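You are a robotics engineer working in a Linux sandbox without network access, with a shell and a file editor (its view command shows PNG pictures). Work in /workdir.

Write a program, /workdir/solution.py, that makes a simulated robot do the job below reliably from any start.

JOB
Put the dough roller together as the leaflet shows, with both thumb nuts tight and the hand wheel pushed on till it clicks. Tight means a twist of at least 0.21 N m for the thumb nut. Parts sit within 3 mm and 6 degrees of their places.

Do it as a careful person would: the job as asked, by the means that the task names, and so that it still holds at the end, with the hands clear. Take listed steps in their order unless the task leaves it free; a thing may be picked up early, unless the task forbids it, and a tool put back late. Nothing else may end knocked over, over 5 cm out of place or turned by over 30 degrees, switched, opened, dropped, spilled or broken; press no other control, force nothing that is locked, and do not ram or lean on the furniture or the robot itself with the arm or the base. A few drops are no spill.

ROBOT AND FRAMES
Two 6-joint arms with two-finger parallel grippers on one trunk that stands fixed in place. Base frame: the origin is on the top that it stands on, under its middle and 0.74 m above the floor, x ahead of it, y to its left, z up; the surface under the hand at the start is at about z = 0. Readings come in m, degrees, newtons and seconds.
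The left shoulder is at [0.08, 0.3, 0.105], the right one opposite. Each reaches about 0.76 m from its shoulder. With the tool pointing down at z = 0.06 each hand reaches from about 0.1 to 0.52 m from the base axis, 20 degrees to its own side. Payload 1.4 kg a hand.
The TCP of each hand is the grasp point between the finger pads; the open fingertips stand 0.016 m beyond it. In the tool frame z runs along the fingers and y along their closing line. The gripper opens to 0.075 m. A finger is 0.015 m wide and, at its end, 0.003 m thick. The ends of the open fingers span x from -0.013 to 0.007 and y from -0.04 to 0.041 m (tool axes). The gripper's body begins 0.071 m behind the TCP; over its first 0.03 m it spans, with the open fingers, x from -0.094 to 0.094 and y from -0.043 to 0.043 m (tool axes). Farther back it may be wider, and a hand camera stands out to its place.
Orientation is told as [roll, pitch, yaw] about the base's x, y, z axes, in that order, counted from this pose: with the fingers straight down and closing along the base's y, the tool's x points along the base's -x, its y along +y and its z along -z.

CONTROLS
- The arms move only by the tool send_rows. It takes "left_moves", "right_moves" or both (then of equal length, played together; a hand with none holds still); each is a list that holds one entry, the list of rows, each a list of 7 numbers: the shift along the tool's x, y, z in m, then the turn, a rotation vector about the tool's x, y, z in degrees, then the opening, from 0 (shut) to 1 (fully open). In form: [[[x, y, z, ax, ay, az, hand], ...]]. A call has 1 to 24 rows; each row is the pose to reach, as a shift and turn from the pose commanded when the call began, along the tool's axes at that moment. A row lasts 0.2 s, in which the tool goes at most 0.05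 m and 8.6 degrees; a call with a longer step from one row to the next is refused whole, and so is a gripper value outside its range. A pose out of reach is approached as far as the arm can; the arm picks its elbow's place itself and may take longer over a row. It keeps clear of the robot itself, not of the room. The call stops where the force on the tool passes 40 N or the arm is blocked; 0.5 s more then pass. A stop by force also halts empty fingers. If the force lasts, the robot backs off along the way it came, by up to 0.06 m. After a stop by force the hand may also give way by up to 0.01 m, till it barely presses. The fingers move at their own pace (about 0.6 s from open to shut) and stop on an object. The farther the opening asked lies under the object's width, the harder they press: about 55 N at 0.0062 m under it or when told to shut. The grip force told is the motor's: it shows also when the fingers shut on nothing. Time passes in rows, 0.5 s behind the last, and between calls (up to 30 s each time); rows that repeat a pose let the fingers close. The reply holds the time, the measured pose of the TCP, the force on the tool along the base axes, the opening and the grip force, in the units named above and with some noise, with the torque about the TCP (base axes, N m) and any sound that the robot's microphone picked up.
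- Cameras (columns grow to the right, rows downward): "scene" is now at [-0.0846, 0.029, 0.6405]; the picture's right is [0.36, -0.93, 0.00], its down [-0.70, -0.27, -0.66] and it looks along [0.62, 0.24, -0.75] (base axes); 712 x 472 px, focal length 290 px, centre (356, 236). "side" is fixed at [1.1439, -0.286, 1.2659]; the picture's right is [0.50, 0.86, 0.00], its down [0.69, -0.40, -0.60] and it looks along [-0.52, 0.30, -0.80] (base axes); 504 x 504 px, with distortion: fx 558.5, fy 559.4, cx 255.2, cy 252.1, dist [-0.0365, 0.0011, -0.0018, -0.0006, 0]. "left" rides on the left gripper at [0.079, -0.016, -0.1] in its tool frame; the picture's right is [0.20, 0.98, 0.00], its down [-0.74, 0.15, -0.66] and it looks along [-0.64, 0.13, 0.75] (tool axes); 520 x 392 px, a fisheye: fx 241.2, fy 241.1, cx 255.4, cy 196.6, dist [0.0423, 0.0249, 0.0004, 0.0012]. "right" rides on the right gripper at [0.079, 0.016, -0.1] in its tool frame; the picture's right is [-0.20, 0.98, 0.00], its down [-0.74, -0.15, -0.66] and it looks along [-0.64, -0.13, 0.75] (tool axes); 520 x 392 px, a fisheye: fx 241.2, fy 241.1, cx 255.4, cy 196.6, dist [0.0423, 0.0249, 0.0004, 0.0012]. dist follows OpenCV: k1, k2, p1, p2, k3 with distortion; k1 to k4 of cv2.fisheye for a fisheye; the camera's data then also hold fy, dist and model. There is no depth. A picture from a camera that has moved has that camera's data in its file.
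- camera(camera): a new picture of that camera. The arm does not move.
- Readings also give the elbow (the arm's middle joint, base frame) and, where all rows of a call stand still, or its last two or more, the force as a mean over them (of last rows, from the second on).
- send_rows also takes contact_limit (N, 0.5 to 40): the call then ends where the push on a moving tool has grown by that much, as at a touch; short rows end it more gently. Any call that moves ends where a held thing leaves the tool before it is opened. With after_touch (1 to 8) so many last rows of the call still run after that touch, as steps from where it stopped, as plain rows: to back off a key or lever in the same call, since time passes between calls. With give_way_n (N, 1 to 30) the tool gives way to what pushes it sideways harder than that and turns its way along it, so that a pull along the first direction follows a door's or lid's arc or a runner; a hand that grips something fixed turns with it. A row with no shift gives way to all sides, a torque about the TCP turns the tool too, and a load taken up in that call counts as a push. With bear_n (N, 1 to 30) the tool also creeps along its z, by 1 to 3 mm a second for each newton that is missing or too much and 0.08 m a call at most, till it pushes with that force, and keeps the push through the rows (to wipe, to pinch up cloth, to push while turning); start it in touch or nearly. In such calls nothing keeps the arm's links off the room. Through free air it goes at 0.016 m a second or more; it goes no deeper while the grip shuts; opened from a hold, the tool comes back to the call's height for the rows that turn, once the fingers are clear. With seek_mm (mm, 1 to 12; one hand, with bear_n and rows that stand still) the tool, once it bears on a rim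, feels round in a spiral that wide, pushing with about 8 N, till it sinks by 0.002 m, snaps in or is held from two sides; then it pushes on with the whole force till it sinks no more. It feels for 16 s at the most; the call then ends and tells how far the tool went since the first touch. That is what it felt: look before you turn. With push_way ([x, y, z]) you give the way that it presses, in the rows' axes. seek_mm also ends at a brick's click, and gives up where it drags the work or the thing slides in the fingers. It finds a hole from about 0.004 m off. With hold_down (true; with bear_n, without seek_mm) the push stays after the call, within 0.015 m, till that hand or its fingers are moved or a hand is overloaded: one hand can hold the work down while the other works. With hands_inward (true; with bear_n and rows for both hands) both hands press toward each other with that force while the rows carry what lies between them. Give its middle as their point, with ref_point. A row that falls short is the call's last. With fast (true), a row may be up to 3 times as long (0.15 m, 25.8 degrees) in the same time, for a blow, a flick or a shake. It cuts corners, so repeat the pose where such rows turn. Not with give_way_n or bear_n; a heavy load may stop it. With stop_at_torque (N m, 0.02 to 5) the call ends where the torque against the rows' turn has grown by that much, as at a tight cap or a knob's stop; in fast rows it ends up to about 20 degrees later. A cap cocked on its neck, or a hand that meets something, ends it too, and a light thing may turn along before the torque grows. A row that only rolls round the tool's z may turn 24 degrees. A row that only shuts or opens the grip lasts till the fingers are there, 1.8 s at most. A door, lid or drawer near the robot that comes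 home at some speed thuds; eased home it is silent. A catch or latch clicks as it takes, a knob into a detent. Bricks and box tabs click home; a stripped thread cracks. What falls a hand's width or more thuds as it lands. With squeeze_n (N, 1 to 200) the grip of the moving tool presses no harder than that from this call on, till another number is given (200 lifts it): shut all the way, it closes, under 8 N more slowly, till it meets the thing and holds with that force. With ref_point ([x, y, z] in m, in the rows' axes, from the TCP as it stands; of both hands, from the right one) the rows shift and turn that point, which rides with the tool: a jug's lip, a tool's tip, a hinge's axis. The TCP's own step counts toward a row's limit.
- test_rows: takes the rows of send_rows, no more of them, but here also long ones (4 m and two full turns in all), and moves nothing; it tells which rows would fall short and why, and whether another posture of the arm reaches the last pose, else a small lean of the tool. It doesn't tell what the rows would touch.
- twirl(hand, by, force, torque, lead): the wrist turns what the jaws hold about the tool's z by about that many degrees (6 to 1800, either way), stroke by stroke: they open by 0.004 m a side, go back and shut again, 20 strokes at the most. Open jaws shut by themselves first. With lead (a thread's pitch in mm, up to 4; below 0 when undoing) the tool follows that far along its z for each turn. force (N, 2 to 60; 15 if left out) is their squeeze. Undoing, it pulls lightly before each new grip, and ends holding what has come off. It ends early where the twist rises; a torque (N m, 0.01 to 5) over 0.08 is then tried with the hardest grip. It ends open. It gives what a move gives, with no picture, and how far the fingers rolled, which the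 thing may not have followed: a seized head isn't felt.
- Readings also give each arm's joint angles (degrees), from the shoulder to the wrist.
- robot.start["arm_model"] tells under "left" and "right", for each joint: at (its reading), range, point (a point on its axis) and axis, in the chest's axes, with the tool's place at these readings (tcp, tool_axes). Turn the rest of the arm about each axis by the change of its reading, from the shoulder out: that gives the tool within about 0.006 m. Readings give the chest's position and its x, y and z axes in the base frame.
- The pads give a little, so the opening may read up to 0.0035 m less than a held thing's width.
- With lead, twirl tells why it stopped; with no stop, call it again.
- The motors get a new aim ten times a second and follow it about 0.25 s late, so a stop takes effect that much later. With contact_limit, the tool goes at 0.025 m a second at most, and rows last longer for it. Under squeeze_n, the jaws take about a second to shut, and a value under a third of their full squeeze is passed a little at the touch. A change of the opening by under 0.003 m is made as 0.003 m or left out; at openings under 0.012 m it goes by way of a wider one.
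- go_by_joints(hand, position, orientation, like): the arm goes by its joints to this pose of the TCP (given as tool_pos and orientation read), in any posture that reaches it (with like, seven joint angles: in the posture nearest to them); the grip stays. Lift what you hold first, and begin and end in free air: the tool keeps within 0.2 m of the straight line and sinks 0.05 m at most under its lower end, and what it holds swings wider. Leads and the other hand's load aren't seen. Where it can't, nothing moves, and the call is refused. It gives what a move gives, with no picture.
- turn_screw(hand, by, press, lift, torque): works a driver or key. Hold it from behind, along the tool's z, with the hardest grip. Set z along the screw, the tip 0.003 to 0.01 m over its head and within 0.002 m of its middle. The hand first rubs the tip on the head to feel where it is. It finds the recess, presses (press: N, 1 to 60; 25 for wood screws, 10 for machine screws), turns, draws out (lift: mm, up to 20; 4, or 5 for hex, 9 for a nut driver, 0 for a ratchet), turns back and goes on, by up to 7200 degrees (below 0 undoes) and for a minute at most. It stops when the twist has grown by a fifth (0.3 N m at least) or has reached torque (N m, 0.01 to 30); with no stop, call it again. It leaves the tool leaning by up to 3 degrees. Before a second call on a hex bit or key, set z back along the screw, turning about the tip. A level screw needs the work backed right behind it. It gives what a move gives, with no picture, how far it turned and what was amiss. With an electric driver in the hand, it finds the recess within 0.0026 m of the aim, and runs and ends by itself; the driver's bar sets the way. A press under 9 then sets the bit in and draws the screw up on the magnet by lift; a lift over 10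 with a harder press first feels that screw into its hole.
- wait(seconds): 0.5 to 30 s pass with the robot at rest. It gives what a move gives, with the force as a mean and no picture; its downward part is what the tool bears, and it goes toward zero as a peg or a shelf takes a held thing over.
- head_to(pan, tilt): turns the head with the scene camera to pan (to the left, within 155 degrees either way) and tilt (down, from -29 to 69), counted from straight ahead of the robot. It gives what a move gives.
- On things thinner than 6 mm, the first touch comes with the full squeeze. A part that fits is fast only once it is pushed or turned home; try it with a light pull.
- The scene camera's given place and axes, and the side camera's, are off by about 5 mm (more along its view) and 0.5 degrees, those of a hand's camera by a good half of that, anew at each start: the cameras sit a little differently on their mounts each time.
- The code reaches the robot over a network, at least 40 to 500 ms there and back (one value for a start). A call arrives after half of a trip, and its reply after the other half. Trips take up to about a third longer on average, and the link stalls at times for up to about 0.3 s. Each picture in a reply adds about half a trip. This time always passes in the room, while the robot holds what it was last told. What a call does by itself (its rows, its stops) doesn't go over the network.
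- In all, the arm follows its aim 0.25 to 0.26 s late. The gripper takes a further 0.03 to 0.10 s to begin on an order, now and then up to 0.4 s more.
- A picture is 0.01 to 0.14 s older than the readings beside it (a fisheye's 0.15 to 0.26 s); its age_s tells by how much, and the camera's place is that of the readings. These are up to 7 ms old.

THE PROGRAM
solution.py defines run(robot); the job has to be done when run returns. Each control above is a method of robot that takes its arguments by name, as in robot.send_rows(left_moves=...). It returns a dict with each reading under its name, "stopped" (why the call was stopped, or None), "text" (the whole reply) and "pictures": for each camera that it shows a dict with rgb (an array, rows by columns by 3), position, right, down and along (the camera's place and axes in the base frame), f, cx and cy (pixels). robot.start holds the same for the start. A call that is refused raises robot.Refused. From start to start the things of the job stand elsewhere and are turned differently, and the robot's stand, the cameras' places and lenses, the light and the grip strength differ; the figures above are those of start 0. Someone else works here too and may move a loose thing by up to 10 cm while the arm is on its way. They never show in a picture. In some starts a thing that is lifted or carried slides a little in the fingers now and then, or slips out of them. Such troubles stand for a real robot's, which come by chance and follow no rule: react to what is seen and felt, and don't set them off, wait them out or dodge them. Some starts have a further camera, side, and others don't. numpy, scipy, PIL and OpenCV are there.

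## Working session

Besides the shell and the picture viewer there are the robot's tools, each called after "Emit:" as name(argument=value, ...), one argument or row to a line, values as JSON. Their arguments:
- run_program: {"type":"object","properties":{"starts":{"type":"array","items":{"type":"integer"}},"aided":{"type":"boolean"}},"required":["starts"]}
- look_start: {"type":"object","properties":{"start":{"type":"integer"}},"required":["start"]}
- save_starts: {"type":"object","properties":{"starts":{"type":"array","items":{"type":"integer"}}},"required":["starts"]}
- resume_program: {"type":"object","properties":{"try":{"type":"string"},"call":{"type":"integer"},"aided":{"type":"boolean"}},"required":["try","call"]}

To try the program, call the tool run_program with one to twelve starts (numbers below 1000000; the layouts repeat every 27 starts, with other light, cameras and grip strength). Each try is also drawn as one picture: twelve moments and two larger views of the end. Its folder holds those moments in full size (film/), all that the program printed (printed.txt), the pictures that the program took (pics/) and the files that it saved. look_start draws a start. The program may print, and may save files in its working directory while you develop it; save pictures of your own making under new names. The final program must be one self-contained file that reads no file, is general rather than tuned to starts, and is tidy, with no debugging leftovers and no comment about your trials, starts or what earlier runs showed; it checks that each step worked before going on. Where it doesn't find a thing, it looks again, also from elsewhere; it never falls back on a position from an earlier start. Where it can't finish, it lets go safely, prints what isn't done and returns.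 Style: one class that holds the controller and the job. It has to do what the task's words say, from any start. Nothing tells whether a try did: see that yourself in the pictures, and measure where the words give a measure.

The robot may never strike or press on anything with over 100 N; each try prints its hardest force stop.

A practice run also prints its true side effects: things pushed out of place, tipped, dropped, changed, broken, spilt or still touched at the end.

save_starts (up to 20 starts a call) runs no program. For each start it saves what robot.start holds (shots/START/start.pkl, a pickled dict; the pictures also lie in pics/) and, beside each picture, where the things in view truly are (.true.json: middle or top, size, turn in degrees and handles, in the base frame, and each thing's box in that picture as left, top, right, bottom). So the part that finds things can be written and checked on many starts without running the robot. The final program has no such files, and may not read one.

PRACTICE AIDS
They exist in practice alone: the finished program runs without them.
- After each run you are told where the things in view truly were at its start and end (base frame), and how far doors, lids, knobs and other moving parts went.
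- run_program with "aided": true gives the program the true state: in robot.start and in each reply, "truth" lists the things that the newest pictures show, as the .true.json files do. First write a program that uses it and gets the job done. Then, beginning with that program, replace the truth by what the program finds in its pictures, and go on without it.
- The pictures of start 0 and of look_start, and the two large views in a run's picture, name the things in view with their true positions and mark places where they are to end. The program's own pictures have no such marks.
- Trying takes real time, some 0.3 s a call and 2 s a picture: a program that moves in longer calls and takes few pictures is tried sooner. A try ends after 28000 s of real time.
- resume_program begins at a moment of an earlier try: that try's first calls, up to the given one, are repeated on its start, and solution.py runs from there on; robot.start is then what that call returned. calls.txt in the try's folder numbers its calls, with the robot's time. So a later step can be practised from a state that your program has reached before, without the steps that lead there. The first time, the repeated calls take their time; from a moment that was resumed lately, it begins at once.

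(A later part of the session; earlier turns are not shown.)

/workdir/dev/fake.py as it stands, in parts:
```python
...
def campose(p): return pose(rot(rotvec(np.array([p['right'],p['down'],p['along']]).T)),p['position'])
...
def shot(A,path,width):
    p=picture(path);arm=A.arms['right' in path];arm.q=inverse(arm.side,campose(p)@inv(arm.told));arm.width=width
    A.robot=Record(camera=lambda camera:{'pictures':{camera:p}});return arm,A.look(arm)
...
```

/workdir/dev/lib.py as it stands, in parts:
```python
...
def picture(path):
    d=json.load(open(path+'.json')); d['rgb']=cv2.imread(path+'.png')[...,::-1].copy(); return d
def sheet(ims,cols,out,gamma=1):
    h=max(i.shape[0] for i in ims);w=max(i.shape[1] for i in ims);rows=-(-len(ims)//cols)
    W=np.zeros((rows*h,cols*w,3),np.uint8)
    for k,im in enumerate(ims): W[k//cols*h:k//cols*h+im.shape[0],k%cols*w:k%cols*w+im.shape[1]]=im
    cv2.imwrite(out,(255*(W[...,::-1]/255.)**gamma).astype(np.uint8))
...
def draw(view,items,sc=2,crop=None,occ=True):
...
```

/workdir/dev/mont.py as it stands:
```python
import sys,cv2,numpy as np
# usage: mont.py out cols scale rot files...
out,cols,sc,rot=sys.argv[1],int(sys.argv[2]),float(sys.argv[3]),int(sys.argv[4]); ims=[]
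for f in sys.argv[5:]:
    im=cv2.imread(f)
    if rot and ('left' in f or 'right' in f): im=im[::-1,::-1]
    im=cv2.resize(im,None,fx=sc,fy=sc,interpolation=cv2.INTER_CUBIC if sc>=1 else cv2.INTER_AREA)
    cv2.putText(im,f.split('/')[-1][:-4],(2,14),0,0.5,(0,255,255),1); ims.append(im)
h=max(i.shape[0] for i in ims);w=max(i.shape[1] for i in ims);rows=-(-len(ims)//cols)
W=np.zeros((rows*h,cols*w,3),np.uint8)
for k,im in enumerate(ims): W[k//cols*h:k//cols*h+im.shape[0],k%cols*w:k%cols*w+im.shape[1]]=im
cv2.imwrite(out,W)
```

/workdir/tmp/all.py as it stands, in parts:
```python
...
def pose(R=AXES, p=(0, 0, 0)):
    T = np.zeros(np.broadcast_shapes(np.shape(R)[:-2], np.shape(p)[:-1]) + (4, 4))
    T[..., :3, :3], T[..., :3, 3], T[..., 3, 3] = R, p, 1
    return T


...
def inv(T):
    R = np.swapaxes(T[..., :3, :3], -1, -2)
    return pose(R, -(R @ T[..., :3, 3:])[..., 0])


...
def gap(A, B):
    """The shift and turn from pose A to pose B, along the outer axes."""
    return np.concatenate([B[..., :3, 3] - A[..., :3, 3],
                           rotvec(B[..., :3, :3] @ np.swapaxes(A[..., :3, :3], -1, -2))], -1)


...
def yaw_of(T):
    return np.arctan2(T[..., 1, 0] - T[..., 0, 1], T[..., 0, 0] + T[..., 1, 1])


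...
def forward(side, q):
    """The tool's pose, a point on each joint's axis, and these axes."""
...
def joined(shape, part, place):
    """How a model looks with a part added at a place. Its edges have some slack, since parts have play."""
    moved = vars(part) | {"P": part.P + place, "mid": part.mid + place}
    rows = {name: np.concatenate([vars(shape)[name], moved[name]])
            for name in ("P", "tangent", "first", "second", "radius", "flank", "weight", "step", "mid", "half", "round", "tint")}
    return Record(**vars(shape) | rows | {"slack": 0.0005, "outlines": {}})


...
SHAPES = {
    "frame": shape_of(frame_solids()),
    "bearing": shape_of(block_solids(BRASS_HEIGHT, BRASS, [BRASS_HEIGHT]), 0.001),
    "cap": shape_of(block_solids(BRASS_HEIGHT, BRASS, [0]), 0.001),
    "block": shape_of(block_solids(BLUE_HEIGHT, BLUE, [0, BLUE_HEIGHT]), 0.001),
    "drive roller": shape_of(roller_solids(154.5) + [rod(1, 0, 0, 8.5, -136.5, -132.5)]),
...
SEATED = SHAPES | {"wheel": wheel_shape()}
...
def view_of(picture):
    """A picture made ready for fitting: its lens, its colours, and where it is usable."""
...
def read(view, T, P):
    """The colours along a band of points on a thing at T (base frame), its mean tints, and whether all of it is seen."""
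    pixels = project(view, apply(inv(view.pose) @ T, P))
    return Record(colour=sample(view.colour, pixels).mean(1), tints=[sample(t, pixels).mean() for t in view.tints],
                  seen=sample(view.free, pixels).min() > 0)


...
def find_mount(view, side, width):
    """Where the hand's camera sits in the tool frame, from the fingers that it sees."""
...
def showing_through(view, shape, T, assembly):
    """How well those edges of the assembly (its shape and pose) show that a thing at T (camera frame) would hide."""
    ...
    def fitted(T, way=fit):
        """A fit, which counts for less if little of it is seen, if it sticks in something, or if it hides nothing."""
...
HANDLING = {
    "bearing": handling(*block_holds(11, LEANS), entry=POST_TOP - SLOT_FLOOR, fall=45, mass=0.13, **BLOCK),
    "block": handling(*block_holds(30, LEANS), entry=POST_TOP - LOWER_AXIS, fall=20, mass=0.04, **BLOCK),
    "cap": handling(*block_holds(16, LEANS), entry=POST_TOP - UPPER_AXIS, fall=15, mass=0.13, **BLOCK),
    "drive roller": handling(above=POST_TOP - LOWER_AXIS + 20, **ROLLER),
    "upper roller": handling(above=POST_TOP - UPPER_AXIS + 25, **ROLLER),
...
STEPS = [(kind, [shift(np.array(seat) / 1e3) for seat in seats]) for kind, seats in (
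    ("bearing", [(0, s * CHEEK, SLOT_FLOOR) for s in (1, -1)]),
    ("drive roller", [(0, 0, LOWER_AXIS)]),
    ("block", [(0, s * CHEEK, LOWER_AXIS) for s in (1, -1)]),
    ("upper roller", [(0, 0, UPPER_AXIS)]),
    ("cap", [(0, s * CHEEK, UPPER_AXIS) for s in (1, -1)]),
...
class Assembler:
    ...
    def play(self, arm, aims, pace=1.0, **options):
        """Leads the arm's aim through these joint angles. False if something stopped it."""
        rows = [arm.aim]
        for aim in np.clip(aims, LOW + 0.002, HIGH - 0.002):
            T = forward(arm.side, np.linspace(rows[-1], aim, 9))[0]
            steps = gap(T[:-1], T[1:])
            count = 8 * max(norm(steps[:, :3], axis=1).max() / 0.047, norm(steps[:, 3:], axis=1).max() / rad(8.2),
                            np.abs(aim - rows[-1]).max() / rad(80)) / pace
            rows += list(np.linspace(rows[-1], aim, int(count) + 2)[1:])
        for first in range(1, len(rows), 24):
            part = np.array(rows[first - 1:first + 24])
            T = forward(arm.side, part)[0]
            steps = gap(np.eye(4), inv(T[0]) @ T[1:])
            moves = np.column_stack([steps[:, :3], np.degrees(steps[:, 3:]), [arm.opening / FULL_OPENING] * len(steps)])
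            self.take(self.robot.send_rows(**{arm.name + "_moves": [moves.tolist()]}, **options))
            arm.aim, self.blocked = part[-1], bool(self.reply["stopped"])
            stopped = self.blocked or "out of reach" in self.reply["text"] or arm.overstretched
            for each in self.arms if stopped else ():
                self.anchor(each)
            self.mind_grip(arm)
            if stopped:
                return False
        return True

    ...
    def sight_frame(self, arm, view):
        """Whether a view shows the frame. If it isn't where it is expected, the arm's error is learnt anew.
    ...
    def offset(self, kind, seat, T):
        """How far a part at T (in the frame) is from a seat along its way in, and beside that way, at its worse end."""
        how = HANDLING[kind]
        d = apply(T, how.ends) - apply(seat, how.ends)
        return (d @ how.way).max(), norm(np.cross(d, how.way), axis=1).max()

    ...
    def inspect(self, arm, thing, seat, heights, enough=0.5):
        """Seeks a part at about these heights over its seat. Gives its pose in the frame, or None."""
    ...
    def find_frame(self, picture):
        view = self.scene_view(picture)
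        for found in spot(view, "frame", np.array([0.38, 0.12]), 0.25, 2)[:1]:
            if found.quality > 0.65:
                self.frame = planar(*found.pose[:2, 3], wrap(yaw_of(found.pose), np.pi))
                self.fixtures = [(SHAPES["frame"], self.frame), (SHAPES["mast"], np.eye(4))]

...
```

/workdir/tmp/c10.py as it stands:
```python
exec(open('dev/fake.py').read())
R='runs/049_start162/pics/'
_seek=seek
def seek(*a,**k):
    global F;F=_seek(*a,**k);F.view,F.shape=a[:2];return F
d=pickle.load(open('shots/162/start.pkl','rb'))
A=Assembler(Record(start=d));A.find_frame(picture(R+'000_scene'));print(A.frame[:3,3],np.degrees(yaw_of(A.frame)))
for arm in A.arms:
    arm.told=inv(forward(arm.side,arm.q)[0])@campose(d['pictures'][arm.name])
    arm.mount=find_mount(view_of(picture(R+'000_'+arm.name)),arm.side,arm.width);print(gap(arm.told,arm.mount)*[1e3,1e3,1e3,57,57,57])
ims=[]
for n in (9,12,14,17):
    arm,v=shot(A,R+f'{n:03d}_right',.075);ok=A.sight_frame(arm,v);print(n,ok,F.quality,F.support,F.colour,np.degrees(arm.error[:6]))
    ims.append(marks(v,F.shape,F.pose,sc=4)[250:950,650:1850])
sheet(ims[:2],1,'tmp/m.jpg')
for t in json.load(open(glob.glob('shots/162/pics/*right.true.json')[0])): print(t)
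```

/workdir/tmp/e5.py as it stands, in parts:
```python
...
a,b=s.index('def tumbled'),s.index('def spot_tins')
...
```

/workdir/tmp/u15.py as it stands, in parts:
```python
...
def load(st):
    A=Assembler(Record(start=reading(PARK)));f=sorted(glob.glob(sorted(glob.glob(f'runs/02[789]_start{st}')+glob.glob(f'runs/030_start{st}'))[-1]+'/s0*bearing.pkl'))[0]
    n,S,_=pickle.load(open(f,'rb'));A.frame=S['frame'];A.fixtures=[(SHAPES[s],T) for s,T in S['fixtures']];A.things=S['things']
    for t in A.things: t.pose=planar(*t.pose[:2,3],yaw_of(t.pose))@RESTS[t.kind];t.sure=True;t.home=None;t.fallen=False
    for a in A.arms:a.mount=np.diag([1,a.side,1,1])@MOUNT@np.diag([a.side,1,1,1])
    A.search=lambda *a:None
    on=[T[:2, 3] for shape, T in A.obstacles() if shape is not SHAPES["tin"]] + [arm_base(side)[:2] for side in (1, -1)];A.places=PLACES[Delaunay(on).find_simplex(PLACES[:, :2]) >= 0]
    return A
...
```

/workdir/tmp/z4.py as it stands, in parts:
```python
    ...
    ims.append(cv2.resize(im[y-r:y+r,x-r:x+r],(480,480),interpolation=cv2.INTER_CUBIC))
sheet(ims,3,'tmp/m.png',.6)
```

View /workdir/tmp/m.jpg

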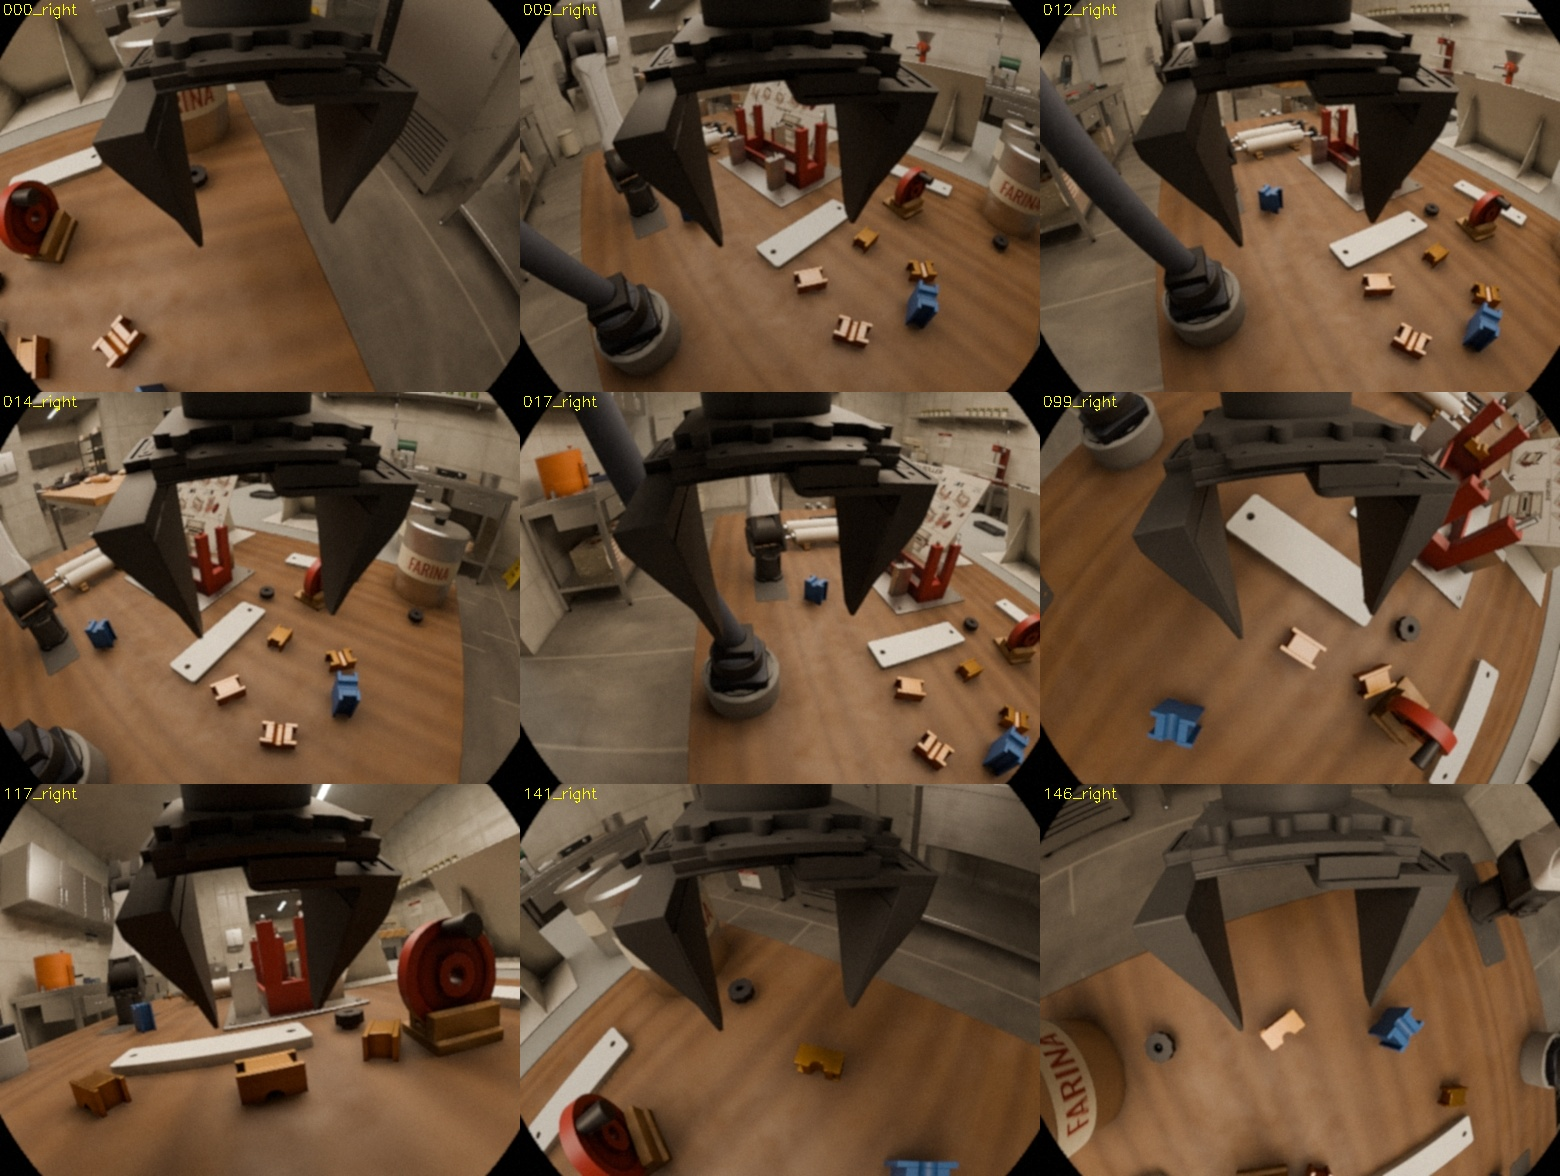

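```bash
cd /workdir && sed -i 's/F.colour,//' tmp/c10.py && python3 tmp/c10.py | cut -c1-200;  P=runs/049_start162/pics; python3 dev/mont.py tmp/m2.jpg 4 0.8 1 $P/036_left.png $P/038_left.png $P/041_left.png $P/052_left.png $P/075_left.png $P/079_left.png $P/105_left.png $P/108_left.png $P/111_left.png $P/126_right.png $P/136_left.png $P/144_right.png
```

```text
[0.3783 0.266  0.    ] 4.260124439894194
[-2.062   3.7944 -0.6485  0.036   0.0209  0.0148]
[-3.4639 -0.6692 -3.0234 -0.0671 -0.0296  0.1081]
9 False 0.6089946083332097 459.84549013887226 [0. 0. 0. 0. 0. 0.]
12 False 0.5603606807435733 232.70828221445367 [0. 0. 0. 0. 0. 0.]
14 False 0.6602841950318906 228.84022016059117 [0. 0. 0. 0. 0. 0.]
17 False 0.6527825424910763 349.2256172700619 [0. 0. 0. 0. 0. 0.]Traceback (most recent call last):
  File "/workdir/tmp/c10.py", line 16, in <module>
    for t in json.load(open(glob.glob('shots/162/pics/*right.true.json')[0])): print(t)
                            ~~~~~~~~~~~~~~~~~~~~~~~~~~~~~~~~~~~~~~~~~~~~^^^
IndexError: list index out of range
```

View /workdir/tmp/m2.jpg

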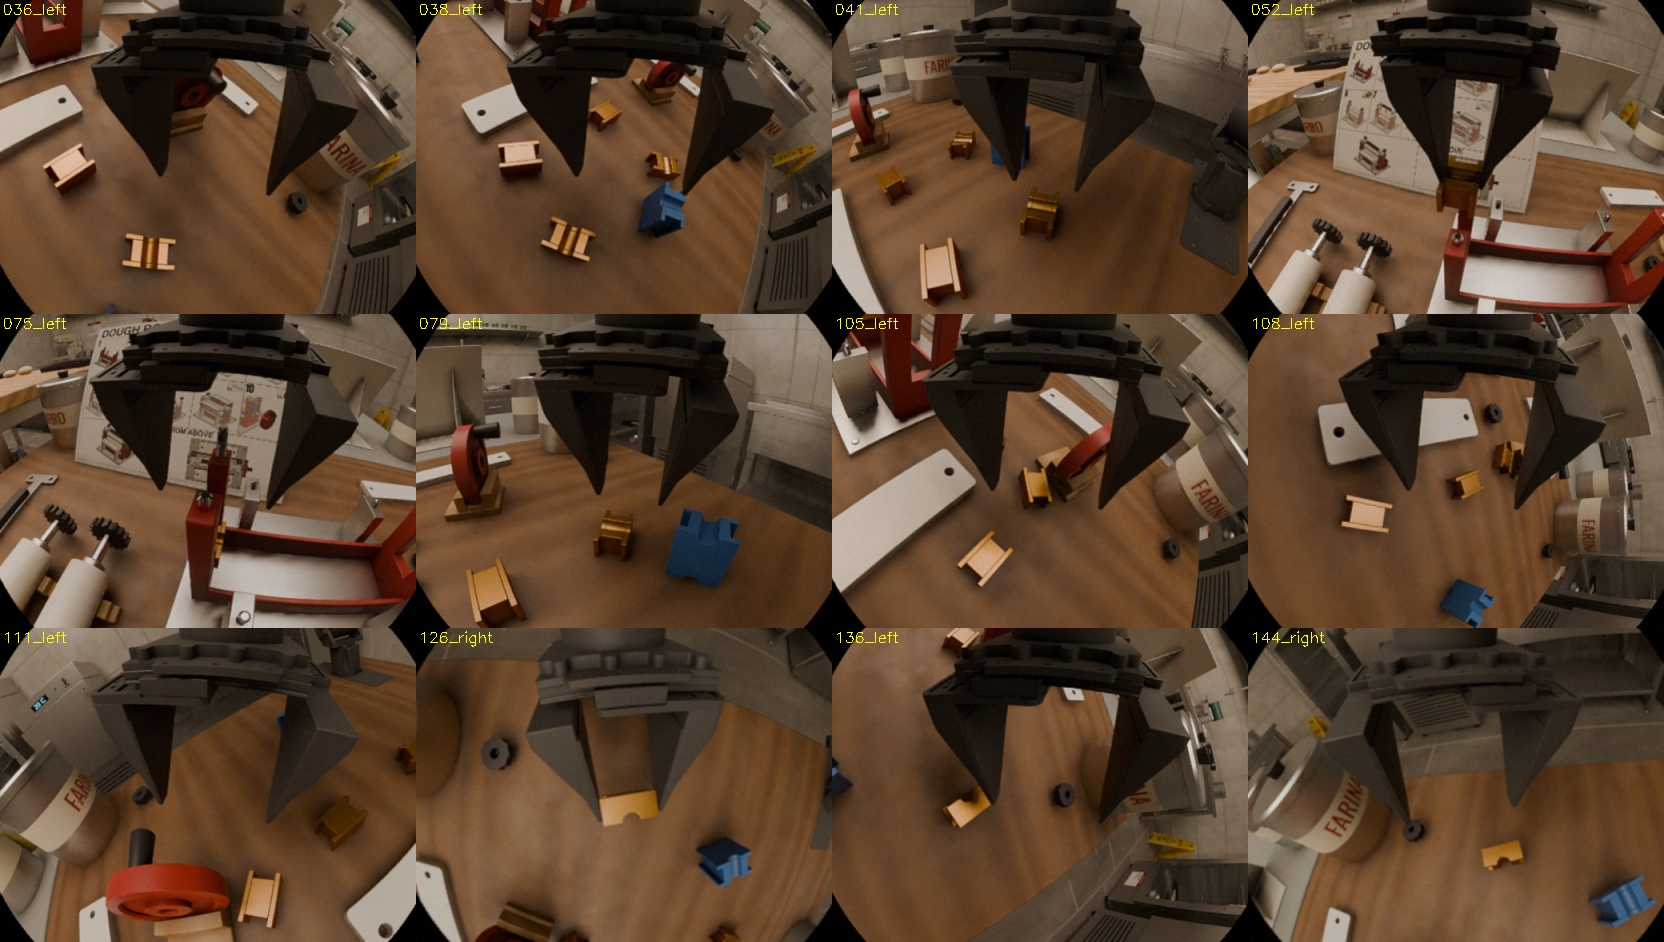

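```bash
cd /workdir && P=runs/049_start172/pics; python3 dev/mont.py tmp/m2.jpg 4 0.8 1 $P/009_right.png $P/371_left.png $P/378_left.png $P/380_left.png $P/384_left.png $P/387_left.png $P/389_left.png $P/394_left.png $P/399_left.png $P/401_left.png $P/411_left.png $P/432_left.png; sed -n 330,400p runs/049_start172/calls.txt | awk '{printf "%s:%s ",$1,$4}' | sed 's/send_rows/s/g'
```

```text
330:camera 331:s 332:camera 333:s 334:camera 335:s 336:camera 337:s 338:s 339:camera 340:s 341:camera 342:s 343:s 344:s 345:camera 346:s 347:camera 348:s 349:s 350:camera 351:s 352:camera 353:s 354:s 355:camera 356:s 357:camera 358:s 359:s 360:camera 361:s 362:camera 363:s 364:s 365:camera 366:s 367:camera 368:s 369:camera 370:s 371:s 372:camera 373:s 374:camera 375:s 376:s 377:s 378:camera 379:s 380:camera 381:s 382:camera 383:s 384:s 385:camera 386:s 387:s 388:s 389:camera 390:s 391:s 392:s 393:s 394:s 395:s 396:camera 397:s 398:s 399:s 400:s 
```

View /workdir/tmp/m2.jpg

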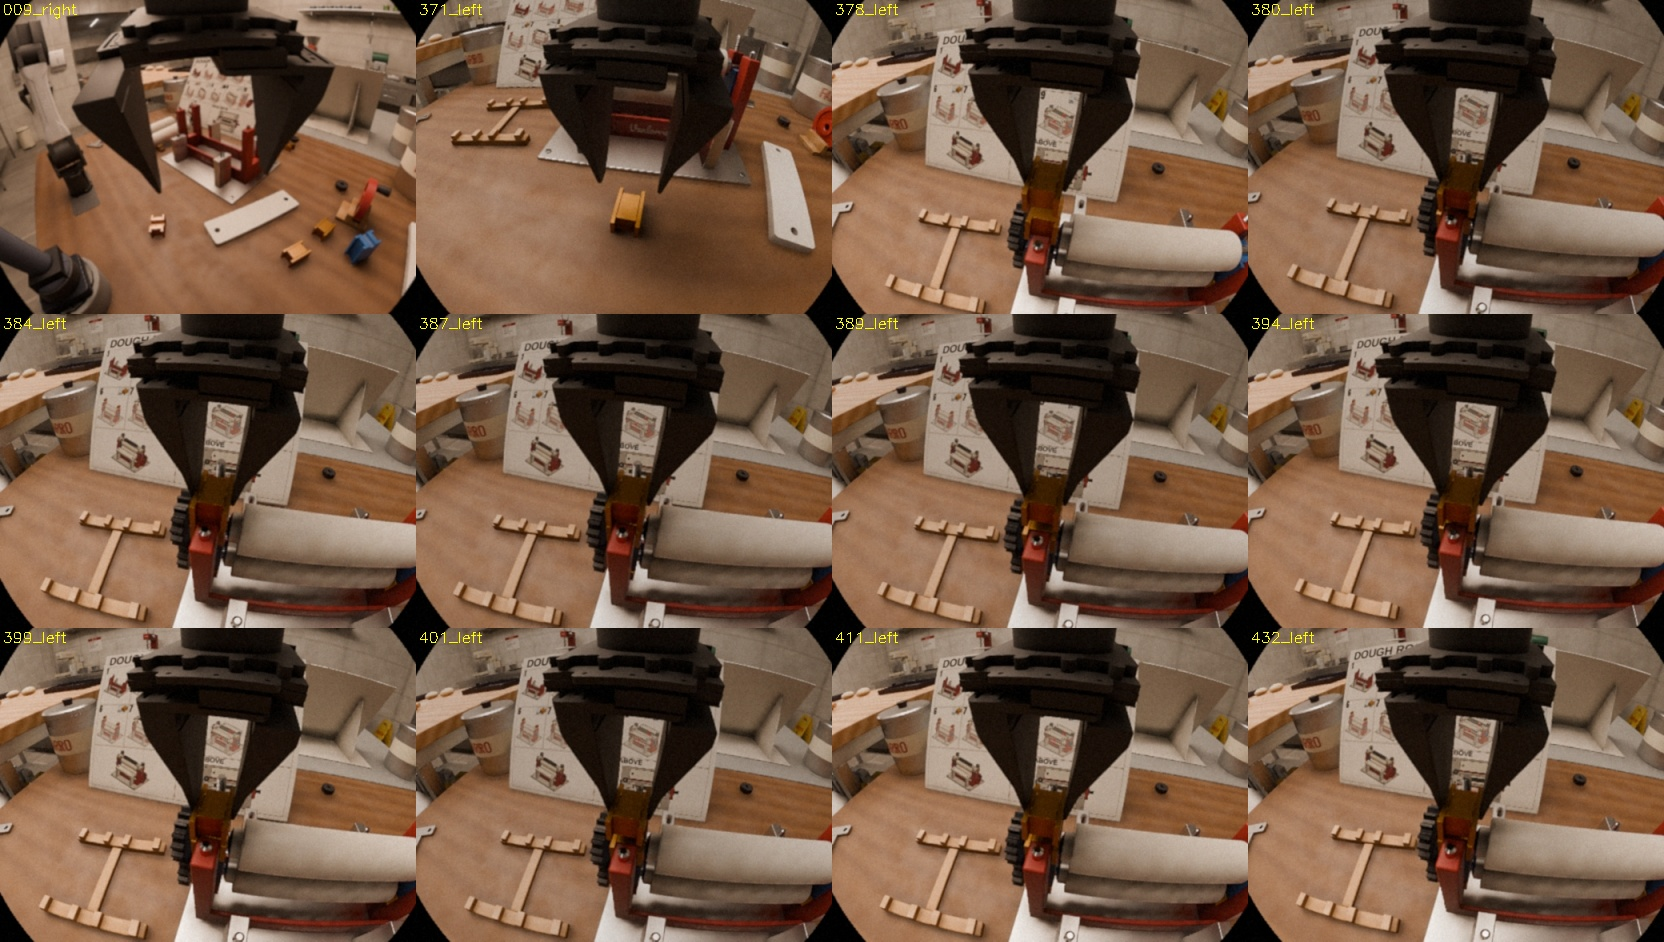

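```bash
cd /workdir && P=runs/049_start172/pics; python3 dev/mont.py tmp/m2.jpg 4 0.8 1 $P/252_left.png $P/258_right.png $P/266_left.png $P/273_left.png $P/284_left.png $P/296_left.png $P/308_left.png $P/310_left.png $P/314_left.png $P/323_left.png $P/328_right.png $P/332_left.png $P/334_left.png $P/339_left.png $P/345_left.png $P/350_left.png; sed -n 225,330p runs/049_start172/calls.txt | awk '{printf "%s:%s ",$1,$4}' | sed 's/send_rows/s/g'
```

```text
225:camera 226:s 227:s 228:s 229:s 230:s 231:s 232:camera 233:s 234:camera 235:s 236:s 237:s 238:camera 239:s 240:camera 241:s 242:camera 243:s 244:s 245:s 246:s 247:camera 248:s 249:camera 250:s 251:camera 252:s 253:s 254:camera 255:s 256:s 257:s 258:s 259:s 260:s 261:s 262:s 263:s 264:s 265:camera 266:s 267:camera 268:s 269:s 270:camera 271:s 272:s 273:s 274:s 275:s 276:s 277:s 278:s 279:camera 280:s 281:s 282:s 283:camera 284:s 285:s 286:s 287:camera 288:s 289:camera 290:s 291:s 292:camera 293:s 294:camera 295:s 296:s 297:camera 298:s 299:camera 300:s 301:s 302:camera 303:s 304:camera 305:s 306:s 307:s 308:camera 309:s 310:s 311:s 312:s 313:s 314:camera 315:s 316:s 317:s 318:s 319:s 320:s 321:s 322:s 323:s 324:camera 325:s 326:s 327:s 328:s 329:s 330:camera 
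```

View /workdir/tmp/m2.jpg

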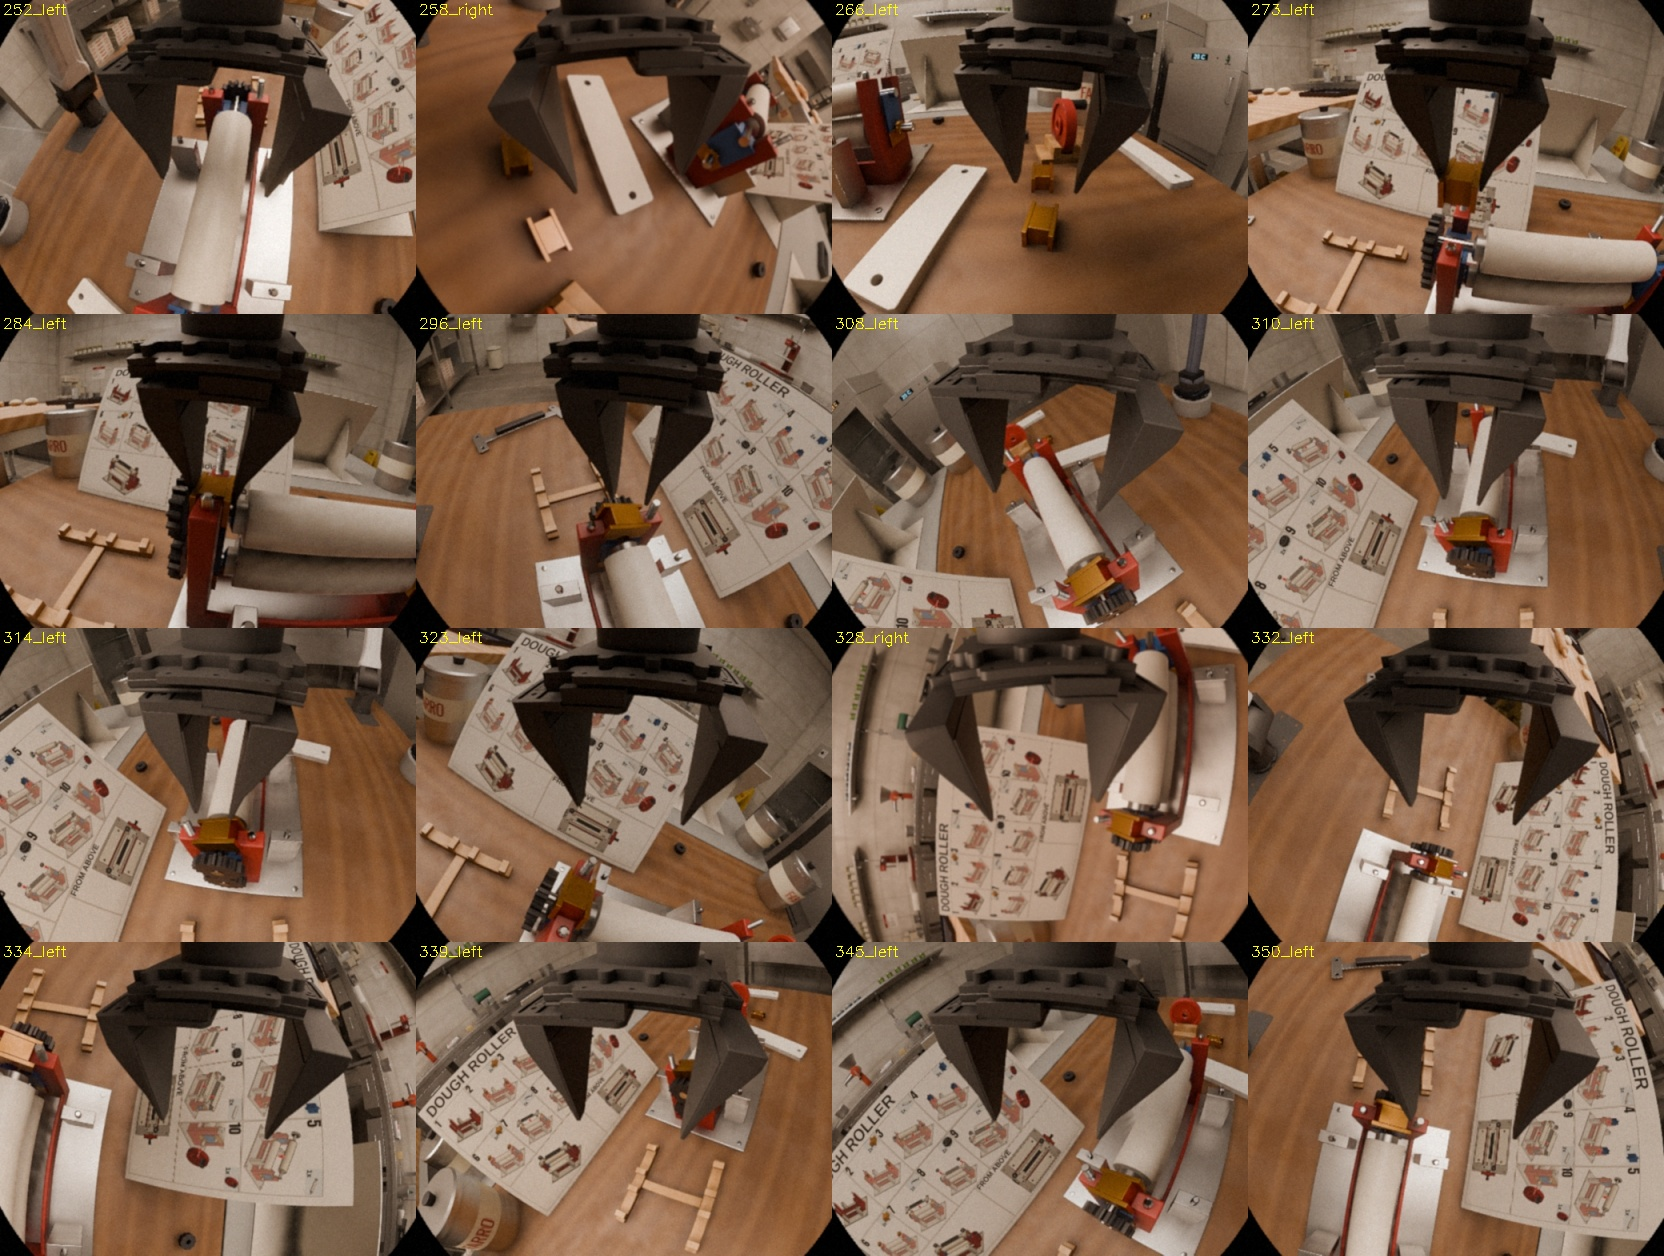

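```bash
cd /workdir && cat > tmp/c11.py <<'EOF'
exec(open('dev/fake.py').read())
R='runs/049_start172/pics/'
MMDEG = np.array([1e3] * 3 + [180 / np.pi] * 3)
_seek=seek
def seek(*a,**k):
    global F;F=_seek(*a,**k);F.view,F.shape=a[:2];return F
_fit=fit;FITS=[]
def fit(*a,**k):
    FITS.append(_fit(*a,**k));return FITS[-1]
d=pickle.load(open('shots/172/start.pkl','rb'))
A=Assembler(Record(start=d));A.find_frame(picture(R+'000_scene'));print(A.frame[:3,3],np.degrees(yaw_of(A.frame)))
for arm in A.arms:
    arm.told=inv(forward(arm.side,arm.q)[0])@campose(d['pictures'][arm.name])
    arm.mount=find_mount(view_of(picture(R+'000_'+arm.name)),arm.side,arm.width);print(gap(arm.told,arm.mount)*MMDEG)
def name(n): return glob.glob(R+f'{n:03d}_[lr]*.png')[0][:-4] if n else R+'000_left'
def sf(n,w):
    arm,v=shot(A,name(n),w);ok=A.sight_frame(arm,v);print(n,ok,'%.2f %d'%(F.quality,F.support),np.degrees(arm.error[:6]).round(1),(arm.error[6:8]*1e3).round(1),(arm.error[8:]*MMDEG).round(1));return arm,v
sf(0,.075);sf(9,.075)
for kind,seats in STEPS[:4]:
    for s in seats: A.built=joined(A.built,SHAPES[kind],s[:3,3]);A.fitted.append(Record(kind=kind,pose=A.frame@s))
for n in (252,): sf(n,.075)
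for n in (273,275,279,282,284): sf(n,.025)
seat=STEPS[4][1][0];cap=Record(kind='cap',pose=A.frame@seat,fallen=True);A.things.append(cap)
how=HANDLING['cap'];heights=np.arange(how.loose, how.entry + 0.006, 0.006);ims=[]
for n in (289,291,308,323,345,348,350,354):
    arm,v=sf(n,.075);T=A.inspect(arm,cap,seat,heights,.55)
    for f in FITS[-len(heights):]: print('    q %.2f n %d'%(f.quality,f.support),(gap(seat,inv(A.frame)@v.pose@f.pose)*MMDEG).round(1),'through %.2f'%showing_through(v,SEATED['cap'],f.pose,(A.built,A.frame)))
    print('  ->',None if T is None else np.round(A.offset('cap',seat,T),4))
    best=max(FITS[-len(heights):],key=lambda f:f.quality)
    ims.append(draw(v,[(SEATED['cap'],best.pose),(A.built,inv(v.pose)@A.frame)],4,25))
sheet(ims,4,'tmp/m.jpg')
EOF
python3 tmp/c11.py
```

```text
[0.4094 0.139  0.    ] 2.825382176797098
[-0.7394  4.083  -5.2698  0.0928 -0.0577  0.0087]
[-1.7305 -0.6088  0.2817 -0.1637  0.0221  0.0297]
0 True 0.83 1231 [ 0.4  0.3 -0.2  2.1 -3.3 -0.4] [3.1 0.4] [-0.2  0.  -0.2  0.1  0.1 -0. ]
9 False 0.58 534 [0. 0. 0. 0. 0. 0.] [0. 0.] [0. 0. 0. 0. 0. 0.]
252 True 0.79 956 [ 0.6  0.3 -0.1  2.2 -3.1 -0.2] [ 3.9 -0.5] [-0.8 -0.1  0.1 -0.  -0.3 -0. ]
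273 True 0.72 648 [ 0.5  0.2 -0.1  2.3 -3.1 -0.1] [ 4.2 -0.4] [ 0.4 -0.2  0.1  0.1  0.   0.3]
275 True 0.75 767 [ 0.5  0.2  0.   2.2 -3.1 -0.1] [ 4.4 -0.2] [ 0.4  0.4  0.5  0.1 -0.1  0.2]
279 True 0.62 521 [ 0.5  0.2  0.   2.2 -3.1 -0.1] [ 4.5 -0.1] [ 0.6 -0.5  0.7  0.1  0.1  0.4]
282 True 0.74 745 [ 0.5  0.1  0.1  2.2 -3.1 -0.2] [ 5.  -0.1] [ 0.4 -0.9  0.2  0.1  0.   0.4]
284 True 0.80 951 [ 0.5  0.1  0.1  2.2 -3.1 -0.2] [ 4.8 -0. ] [ 0.3 -0.8 -0.3  0.1  0.1  0.3]
289 True 0.72 477 [ 0.5  0.1  0.1  2.3 -3.1 -0.2] [ 4.8 -0.1] [ 0.5 -1.   0.1  0.1  0.1  0.3]
    q 0.51 n 72 [-0.4  0.1 -3.2 -1.1  1.6  0.2] through 0.12
    q 0.50 n 96 [-0.2  0.5  6.8  0.4 -0.8  0.2] through 0.17
    q 0.58 n 124 [-0.3  0.5 13.1  0.9 -1.3  0.1] through 0.19
    q 0.66 n 147 [-0.1  0.5 18.1  1.2  3.6  0. ] through 0.33
    q 0.52 n 105 [ 0.   0.3 23.3  1.3  1.1 -0.1] through 0.46
  -> [0.0179 0.0005]
291 True 0.76 844 [ 0.5  0.4 -0.2  2.3 -3.1 -0.2] [4.1 0.5] [-1.6 -0.3 -0.1 -0.1 -0.  -0.1]
    q 0.50 n 76 [-0.3 -0.1 -0.4 -0.7 -0.9 -0.5] through 0.04
    q 0.67 n 113 [ 0.3 -0.   7.8 -0.5  0.9 -0.5] through 0.06
    q 0.58 n 90 [ 0.   0.2 13.3  0.3  0.1 -0.4] through 0.06
    q 0.58 n 92 [ 0.4  0.3 16.6 -0.1  1.1 -0.5] through 0.06
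    q 0.56 n 89 [-0.1  0.4 19.5  0.1  0.  -0.6] through 0.07
  -> [0.0077 0.0001]
308 True 0.73 1015 [ 0.4  0.5 -0.3  2.3 -3.1 -0.2] [3.6 0.8] [-0.9 -0.8 -0.4  0.1 -0.1  0.1]
    q 0.35 n 52 [ 0.1  0.1  0.2  0.4 -0.9 -0.9] through 0.00
    q 0.45 n 77 [-0.  -0.3  6.6  0.3 -0.5  0.2] through 0.01
    q 0.55 n 106 [-0.2  0.2 13.  -1.1  1.8  1.8] through 0.01
    q 0.47 n 88 [ 0.3  0.9 18.6 -1.9  1.2  0.4] through 0.01
    q 0.49 n 97 [-0.3 -0.3 24.7 -0.7 -0.3  0.6] through 0.03
  -> None
323 True 0.69 429 [ 0.4  0.4 -0.2  2.3 -3.2 -0.3] [4.1 1. ] [-0.9 -0.4 -0.5  0.1  0.1  0. ]
    q 0.42 n 73 [ 0.5  0.   2.  -0.7  0.9 -0.3] through 0.07
    q 0.37 n 69 [ 0.1 -0.2  7.  -0.  -0.5  0.7] through 0.06
    q 0.47 n 93 [ 0.5  0.2 13.2 -0.   1.8 -0. ] through 0.06
    q 0.48 n 96 [-0.1  0.3 14.7  0.1  1.2  0.2] through 0.06
    q 0.45 n 101 [ 0.5  0.7 23.5 -1.1  2.4  0.5] through 0.09
  -> None
345 True 0.73 993 [ 0.5  0.4 -0.2  2.4 -3.2 -0.1] [4.4 0.3] [-0.9  0.8 -0.2  0.4  0.1  0.1]
    q 0.34 n 54 [-0.  -0.4  0.7  1.7 -0.9 -0.7] through 0.00
    q 0.44 n 78 [ 0.2 -0.5  7.8  0.6 -0.   0.7] through 0.01
    q 0.44 n 86 [-0.1 -0.2 12.9 -0.1  1.1  1.3] through 0.01
    q 0.48 n 96 [ 0.2  0.4 18.3 -0.7  0.5  1.2] through 0.01
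    q 0.45 n 91 [-0.5  0.7 20.9 -1.2 -0.3  1. ] through 0.01
  -> None
348 True 0.73 765 [ 0.5  0.4 -0.2  2.4 -3.2 -0.1] [4.3 0.1] [-0.8  0.7 -0.3 -0.1 -0.1 -0. ]
    q 0.53 n 65 [-1.  -0.   2.5  0.3 -1.4 -0.2] through 0.00
    q 0.63 n 72 [-1.  -0.   7.9 -0.3 -1.7 -0.2] through 0.00
    q 0.66 n 84 [-1.3  0.  12.3 -0.3 -1.6 -0.1] through 0.00
    q 0.57 n 75 [-0.4  0.  16.4 -0.2 -0.3  0.3] through 0.00
    q 0.60 n 80 [-0.2  0.1 21.5 -0.4 -0.7  0.5] through 0.00
  -> [0.0122 0.0013]
350 True 0.78 934 [ 0.6  0.4 -0.2  2.4 -3.2 -0. ] [ 4.3 -0.2] [ 0.5  0.3 -0.4  0.1 -0.4  0.1]
    q 0.50 n 49 [-0.5 -0.2 -1.5 -0.5 -1.1  0.2] through 0.00
    q 0.42 n 44 [-0.2 -0.1  6.6  0.8  0.  -0.9] through 0.00
    q 0.61 n 65 [ 0.2  0.4 13.3  3.1  0.6 -0.1] through 0.00
    q 0.71 n 77 [ 0.4  0.2 17.4  5.   0.9 -0.6] through 0.00
    q 0.52 n 58 [-0.1 -0.1 24.4 -1.3  0.2 -0.8] through 0.04
  -> [0.0176 0.0004]
354 False 0.61 191 [0. 0. 0. 0. 0. 0.] [0. 0.] [0. 0. 0. 0. 0. 0.]
    q 0.00 n 0 [-0.  0. -0.  0.  0.  0.] through 0.00
    q 0.00 n 0 [-0. -0.  6.  0.  0.  0.] through 0.00
    q 0.00 n 0 [-0.  0. 12.  0.  0.  0.] through 0.00
    q 0.00 n 0 [-0.  0. 18.  0.  0.  0.] through 0.00
    q 0.00 n 0 [-0.  0. 24.  0.  0.  0.] through 0.00
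  -> None
```

View /workdir/tmp/m.jpg

```text
read_image /workdir/tmp/m.jpg failed: ret.returncode=1, ret.stderr=b'convert: the picture is 8320x3136 pixels; each side may be at most 4096\n'
```

```bash
cd /workdir && python3 - <<'EOF'
s=open('tmp/c11.py').read()
s=s.replace("(289,291,308,323,345,348,350,354)","(289,291,308,345,348,350)").replace("ims.append(draw(v,[(SEATED['cap'],best.pose),(A.built,inv(v.pose)@A.frame)],4,25))","ims.append(draw(v,[(SEATED['cap'],inv(v.pose)@A.frame@seat),(A.built,inv(v.pose)@A.frame)],5,22))").replace("sheet(ims,4","sheet(ims,3")
open('tmp/c11.py','w').write(s)
EOF
python3 tmp/c11.py >/dev/null; cat src/c_models.py
```

```text
# ---------------------------------------------------------------- the things, in millimetres
# Each is modelled as it sits in the roller: x away from the robot, y along the rollers to the gears, z up.

CHEEK, STUD, PLATE_X, PLATE_Y = 116.0, 28.2, 67.9, 80.5
SLOT_FLOOR, POST_TOP, STUD_TOP, PIN_TOP, REST_TOP, REST_PIN_TOP = 50.0, 138.1, 161.2, 147.5, 77.8, 89.0
BRASS_HEIGHT, BLUE_HEIGHT, NUT_SEAT = 20.0, 47.5, 146.2


def frame_solids():
    solids = [box(-104, 104, -140, 140, 1, 6.2, WHITE)]
    for s in (-1, 1):
        solids += [box(-39.6, 39.6, s * 108, s * 123.7, 6.2, SLOT_FLOOR, RED, 0.4),
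                   box(s * 34.6, s * 39.9, -108, 108, 6.2, 39.3, RED, 0.5),
                   rod(2, STUD, s * CHEEK, 3.9, POST_TOP, STUD_TOP), rod(2, -STUD, s * CHEEK, 3.6, POST_TOP, PIN_TOP, weight=0.3)]
        for r in (-1, 1):
            solids += [box(r * 15.7, r * 39.6, s * 108, s * 123.7, SLOT_FLOOR, POST_TOP, RED, 0.4),
                       box(r * 48.4, r * 88.5, s * 72.8, s * 88.4, 6.2, REST_TOP, PLAIN, 0.6),
                       rod(2, r * PLATE_X, s * PLATE_Y, 3, REST_TOP, REST_PIN_TOP)]
    return solids


def block_solids(height, tint, grooves):
    return ([box(-14.4, 14.4, -8.8, 8.8, 0, height, tint, 0.3)]
            + [box(-20.4, 20.4, s * 8.8, s * 12.7, 0, height, tint, 0.3) for s in (-1, 1)]
            + [rod(1, 0, z, 6.5, -12.7, 12.7, cut=True) for z in grooves])


def roller_solids(stub):
    return [rod(1, 0, 0, 22.2, -90.1, 90.1, WHITE), rod(1, 0, 0, 13, -98.3, 98.3), rod(1, 0, 0, 5.9, -stub, 133.5),
            rod(1, 0, 0, 25.5, 133.5, 141.7, BLACK, 0.05)]


def bridge_solids():
    solids = [box(-11.1, 11.1, -104, 104, 3.6, 8, WHITE, 0.5), box(-10.4, 10.4, -69.8, 69.8, 8, 22.2, BLACK, 1.8)]
    for s in (-1, 1):
        solids += [box(-40, 40, s * 104, s * 128, 0, 8, WHITE, 0.5)]
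        solids += [rod(2, r * STUD, s * CHEEK, 4.8, 0, 8, cut=True) for r in (-1, 1)]
    return solids


def wheel_shape(*knob):
    """Seen edge on, only the short ends of its outline tell how far off the wheel is, so they count more and all has to fit."""
    solids = [rod(1, 0, 0, 42.2, -8, 8, RED), rod(1, 0, 0, 16, -9.5, 9.5, RED, 0.1), *knob]
    hollows = [rod(1, 0, 0, *size, weight=0.1, cut=True) for size in ((7.3, -9.5, 9.5), (33.9, 7, 8), (33.9, -8, -7))]
    shape = shape_of(solids + hollows, 0.0015)
    shape.weight[shape.flank != 0] *= 4
    shape.weight[shape.P[:, 1] < -0.035] = 4
    shape.good_fit = 1.0
    return shape


SHAPES = {
    "frame": shape_of(frame_solids()),
    "bearing": shape_of(block_solids(BRASS_HEIGHT, BRASS, [BRASS_HEIGHT]), 0.001),
    "cap": shape_of(block_solids(BRASS_HEIGHT, BRASS, [0]), 0.001),
    "block": shape_of(block_solids(BLUE_HEIGHT, BLUE, [0, BLUE_HEIGHT]), 0.001),
    "drive roller": shape_of(roller_solids(154.5) + [rod(1, 0, 0, 8.5, -136.5, -132.5)]),
    "upper roller": shape_of(roller_solids(134.5)),
    "bridge": shape_of(bridge_solids(), 0.0015),
    "nut": shape_of([rod(2, 0, 0, 15.1, 6.25, 18, BLACK), rod(2, 0, 0, 9.9, 0, 6.25, weight=0.5),
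                     rod(2, 0, 0, 4.8, 0, 18, cut=True)], 0.001),
    "plate": shape_of([box(-27.5, 27.5, -95.7, 95.7, 0, 12, WHITE, 0.3)]
                      + [rod(2, 0, s * PLATE_Y, 4.5, 0, 12, cut=True) for s in (-1, 1)], 0.0015),
    "wheel": wheel_shape(rod(1, 0, 33.5, 8, -35.3, -8, BLACK, 0.3)),
    "tin": shape_of([rod(2, 0, 0, 66, 0, 164, weight=0.5), rod(2, 0, 0, 67.5, 155, 164), rod(2, 0, 0, 66.4, 48, 108),
                     rod(2, 0, 0, 12, 164, 178)], 0.005),
    "mast": shape_of([rod(2, 0, 0, 62, 0, 650)], 0.05),
    "cradle": shape_of([box(-45, 45, -110, 110, -34, -28)] + [box(-45, 45, s * 110, s * 122, -34, -4) for s in (-1, 1)], 0.05),
    "stand": shape_of([box(-38, 38, -24, 24, -52, -46), box(-30, 30, -13, 13, -46, -26)], 0.05),
    "leaflet": shape_of([box(0, 3, -212, 212, 0, 303, WHITE)], 0.006),
}

# What is sought of a part in its seat: there the wheel may turn, and its knob be anywhere.
SEATED = SHAPES | {"wheel": wheel_shape()}

# How each thing stands before it is handled, above its place on the table.
RESTS = {kind: np.eye(4) for kind in SHAPES} | {
    "drive roller": shift(0.034 * Z), "upper roller": shift(0.034 * Z), "wheel": shift(0.052 * Z),
    "leaflet": pose(rot(rad(30) * Y))}

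# How things may lie on the bare table: the blocks upright, on one of four sides, or upside down.
# A bearing that is upside down is a cap.
BLOCKS = ("bearing", "cap", "block")
SIDES = rot(np.array([0 * X, X, Y, -X, -Y, 2 * Y]) * np.pi / 2)
LIES = {kind: pose(SIDES, np.outer(np.abs(SIDES[:, 2]) @ SHAPES[kind].extent, Z)) @ shift(-SHAPES[kind].centre) for kind in BLOCKS}
LIES |= {kind: shift([0.023 * ("roller" in kind) * Z]) for kind in SHAPES if kind not in BLOCKS}
FLIPS = {kind: pose(rot(np.pi * Y), 2 * SHAPES[kind].centre) for kind in SHAPES}

# The turn about the upright after which a thing looks the same, or within which it is sought.
PERIODS = {"nut": 0.1, "bearing": np.pi, "cap": np.pi, "block": np.pi, "plate": np.pi, "bridge": np.pi,
           "frame": np.pi, "leaflet": np.pi}

# The left hand's camera in the tool frame, and its fingers' outlines from their inner faces. The right is mirrored.
MOUNT = pose(Rotation.from_matrix([[0.20282, -0.73845, -0.64308], [0.97922, 0.15315, 0.13296],
                                   [0.0003, -0.65669, 0.75416]]).as_matrix(), [0.07905, -0.0161, -0.1001])
FINGERS = np.array([
    [[5.6, 24.3, -68.0], [7.1, 22.7, -49.3], [7.1, 7.1, -12.4], [7.3, 2.5, 12.9],
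     [-4.0, 0.3, 15.3], [-19.7, 0.5, -2.1], [-45.7, 2.0, -33.2], [-80.0, 2.0, -68.0]],
    [[6.6, -25.0, -61.5], [6.8, -24.9, -54.4], [6.6, -7.4, -12.3], [7.1, -2.8, 11.7],
     [-3.0, 0.2, 14.4], [-20.8, -0.3, -2.9], [-51.7, -1.9, -46.6], [-80.0, -2.0, -68.0]]]) / 1e3
FULL_OPENING = 0.075
```

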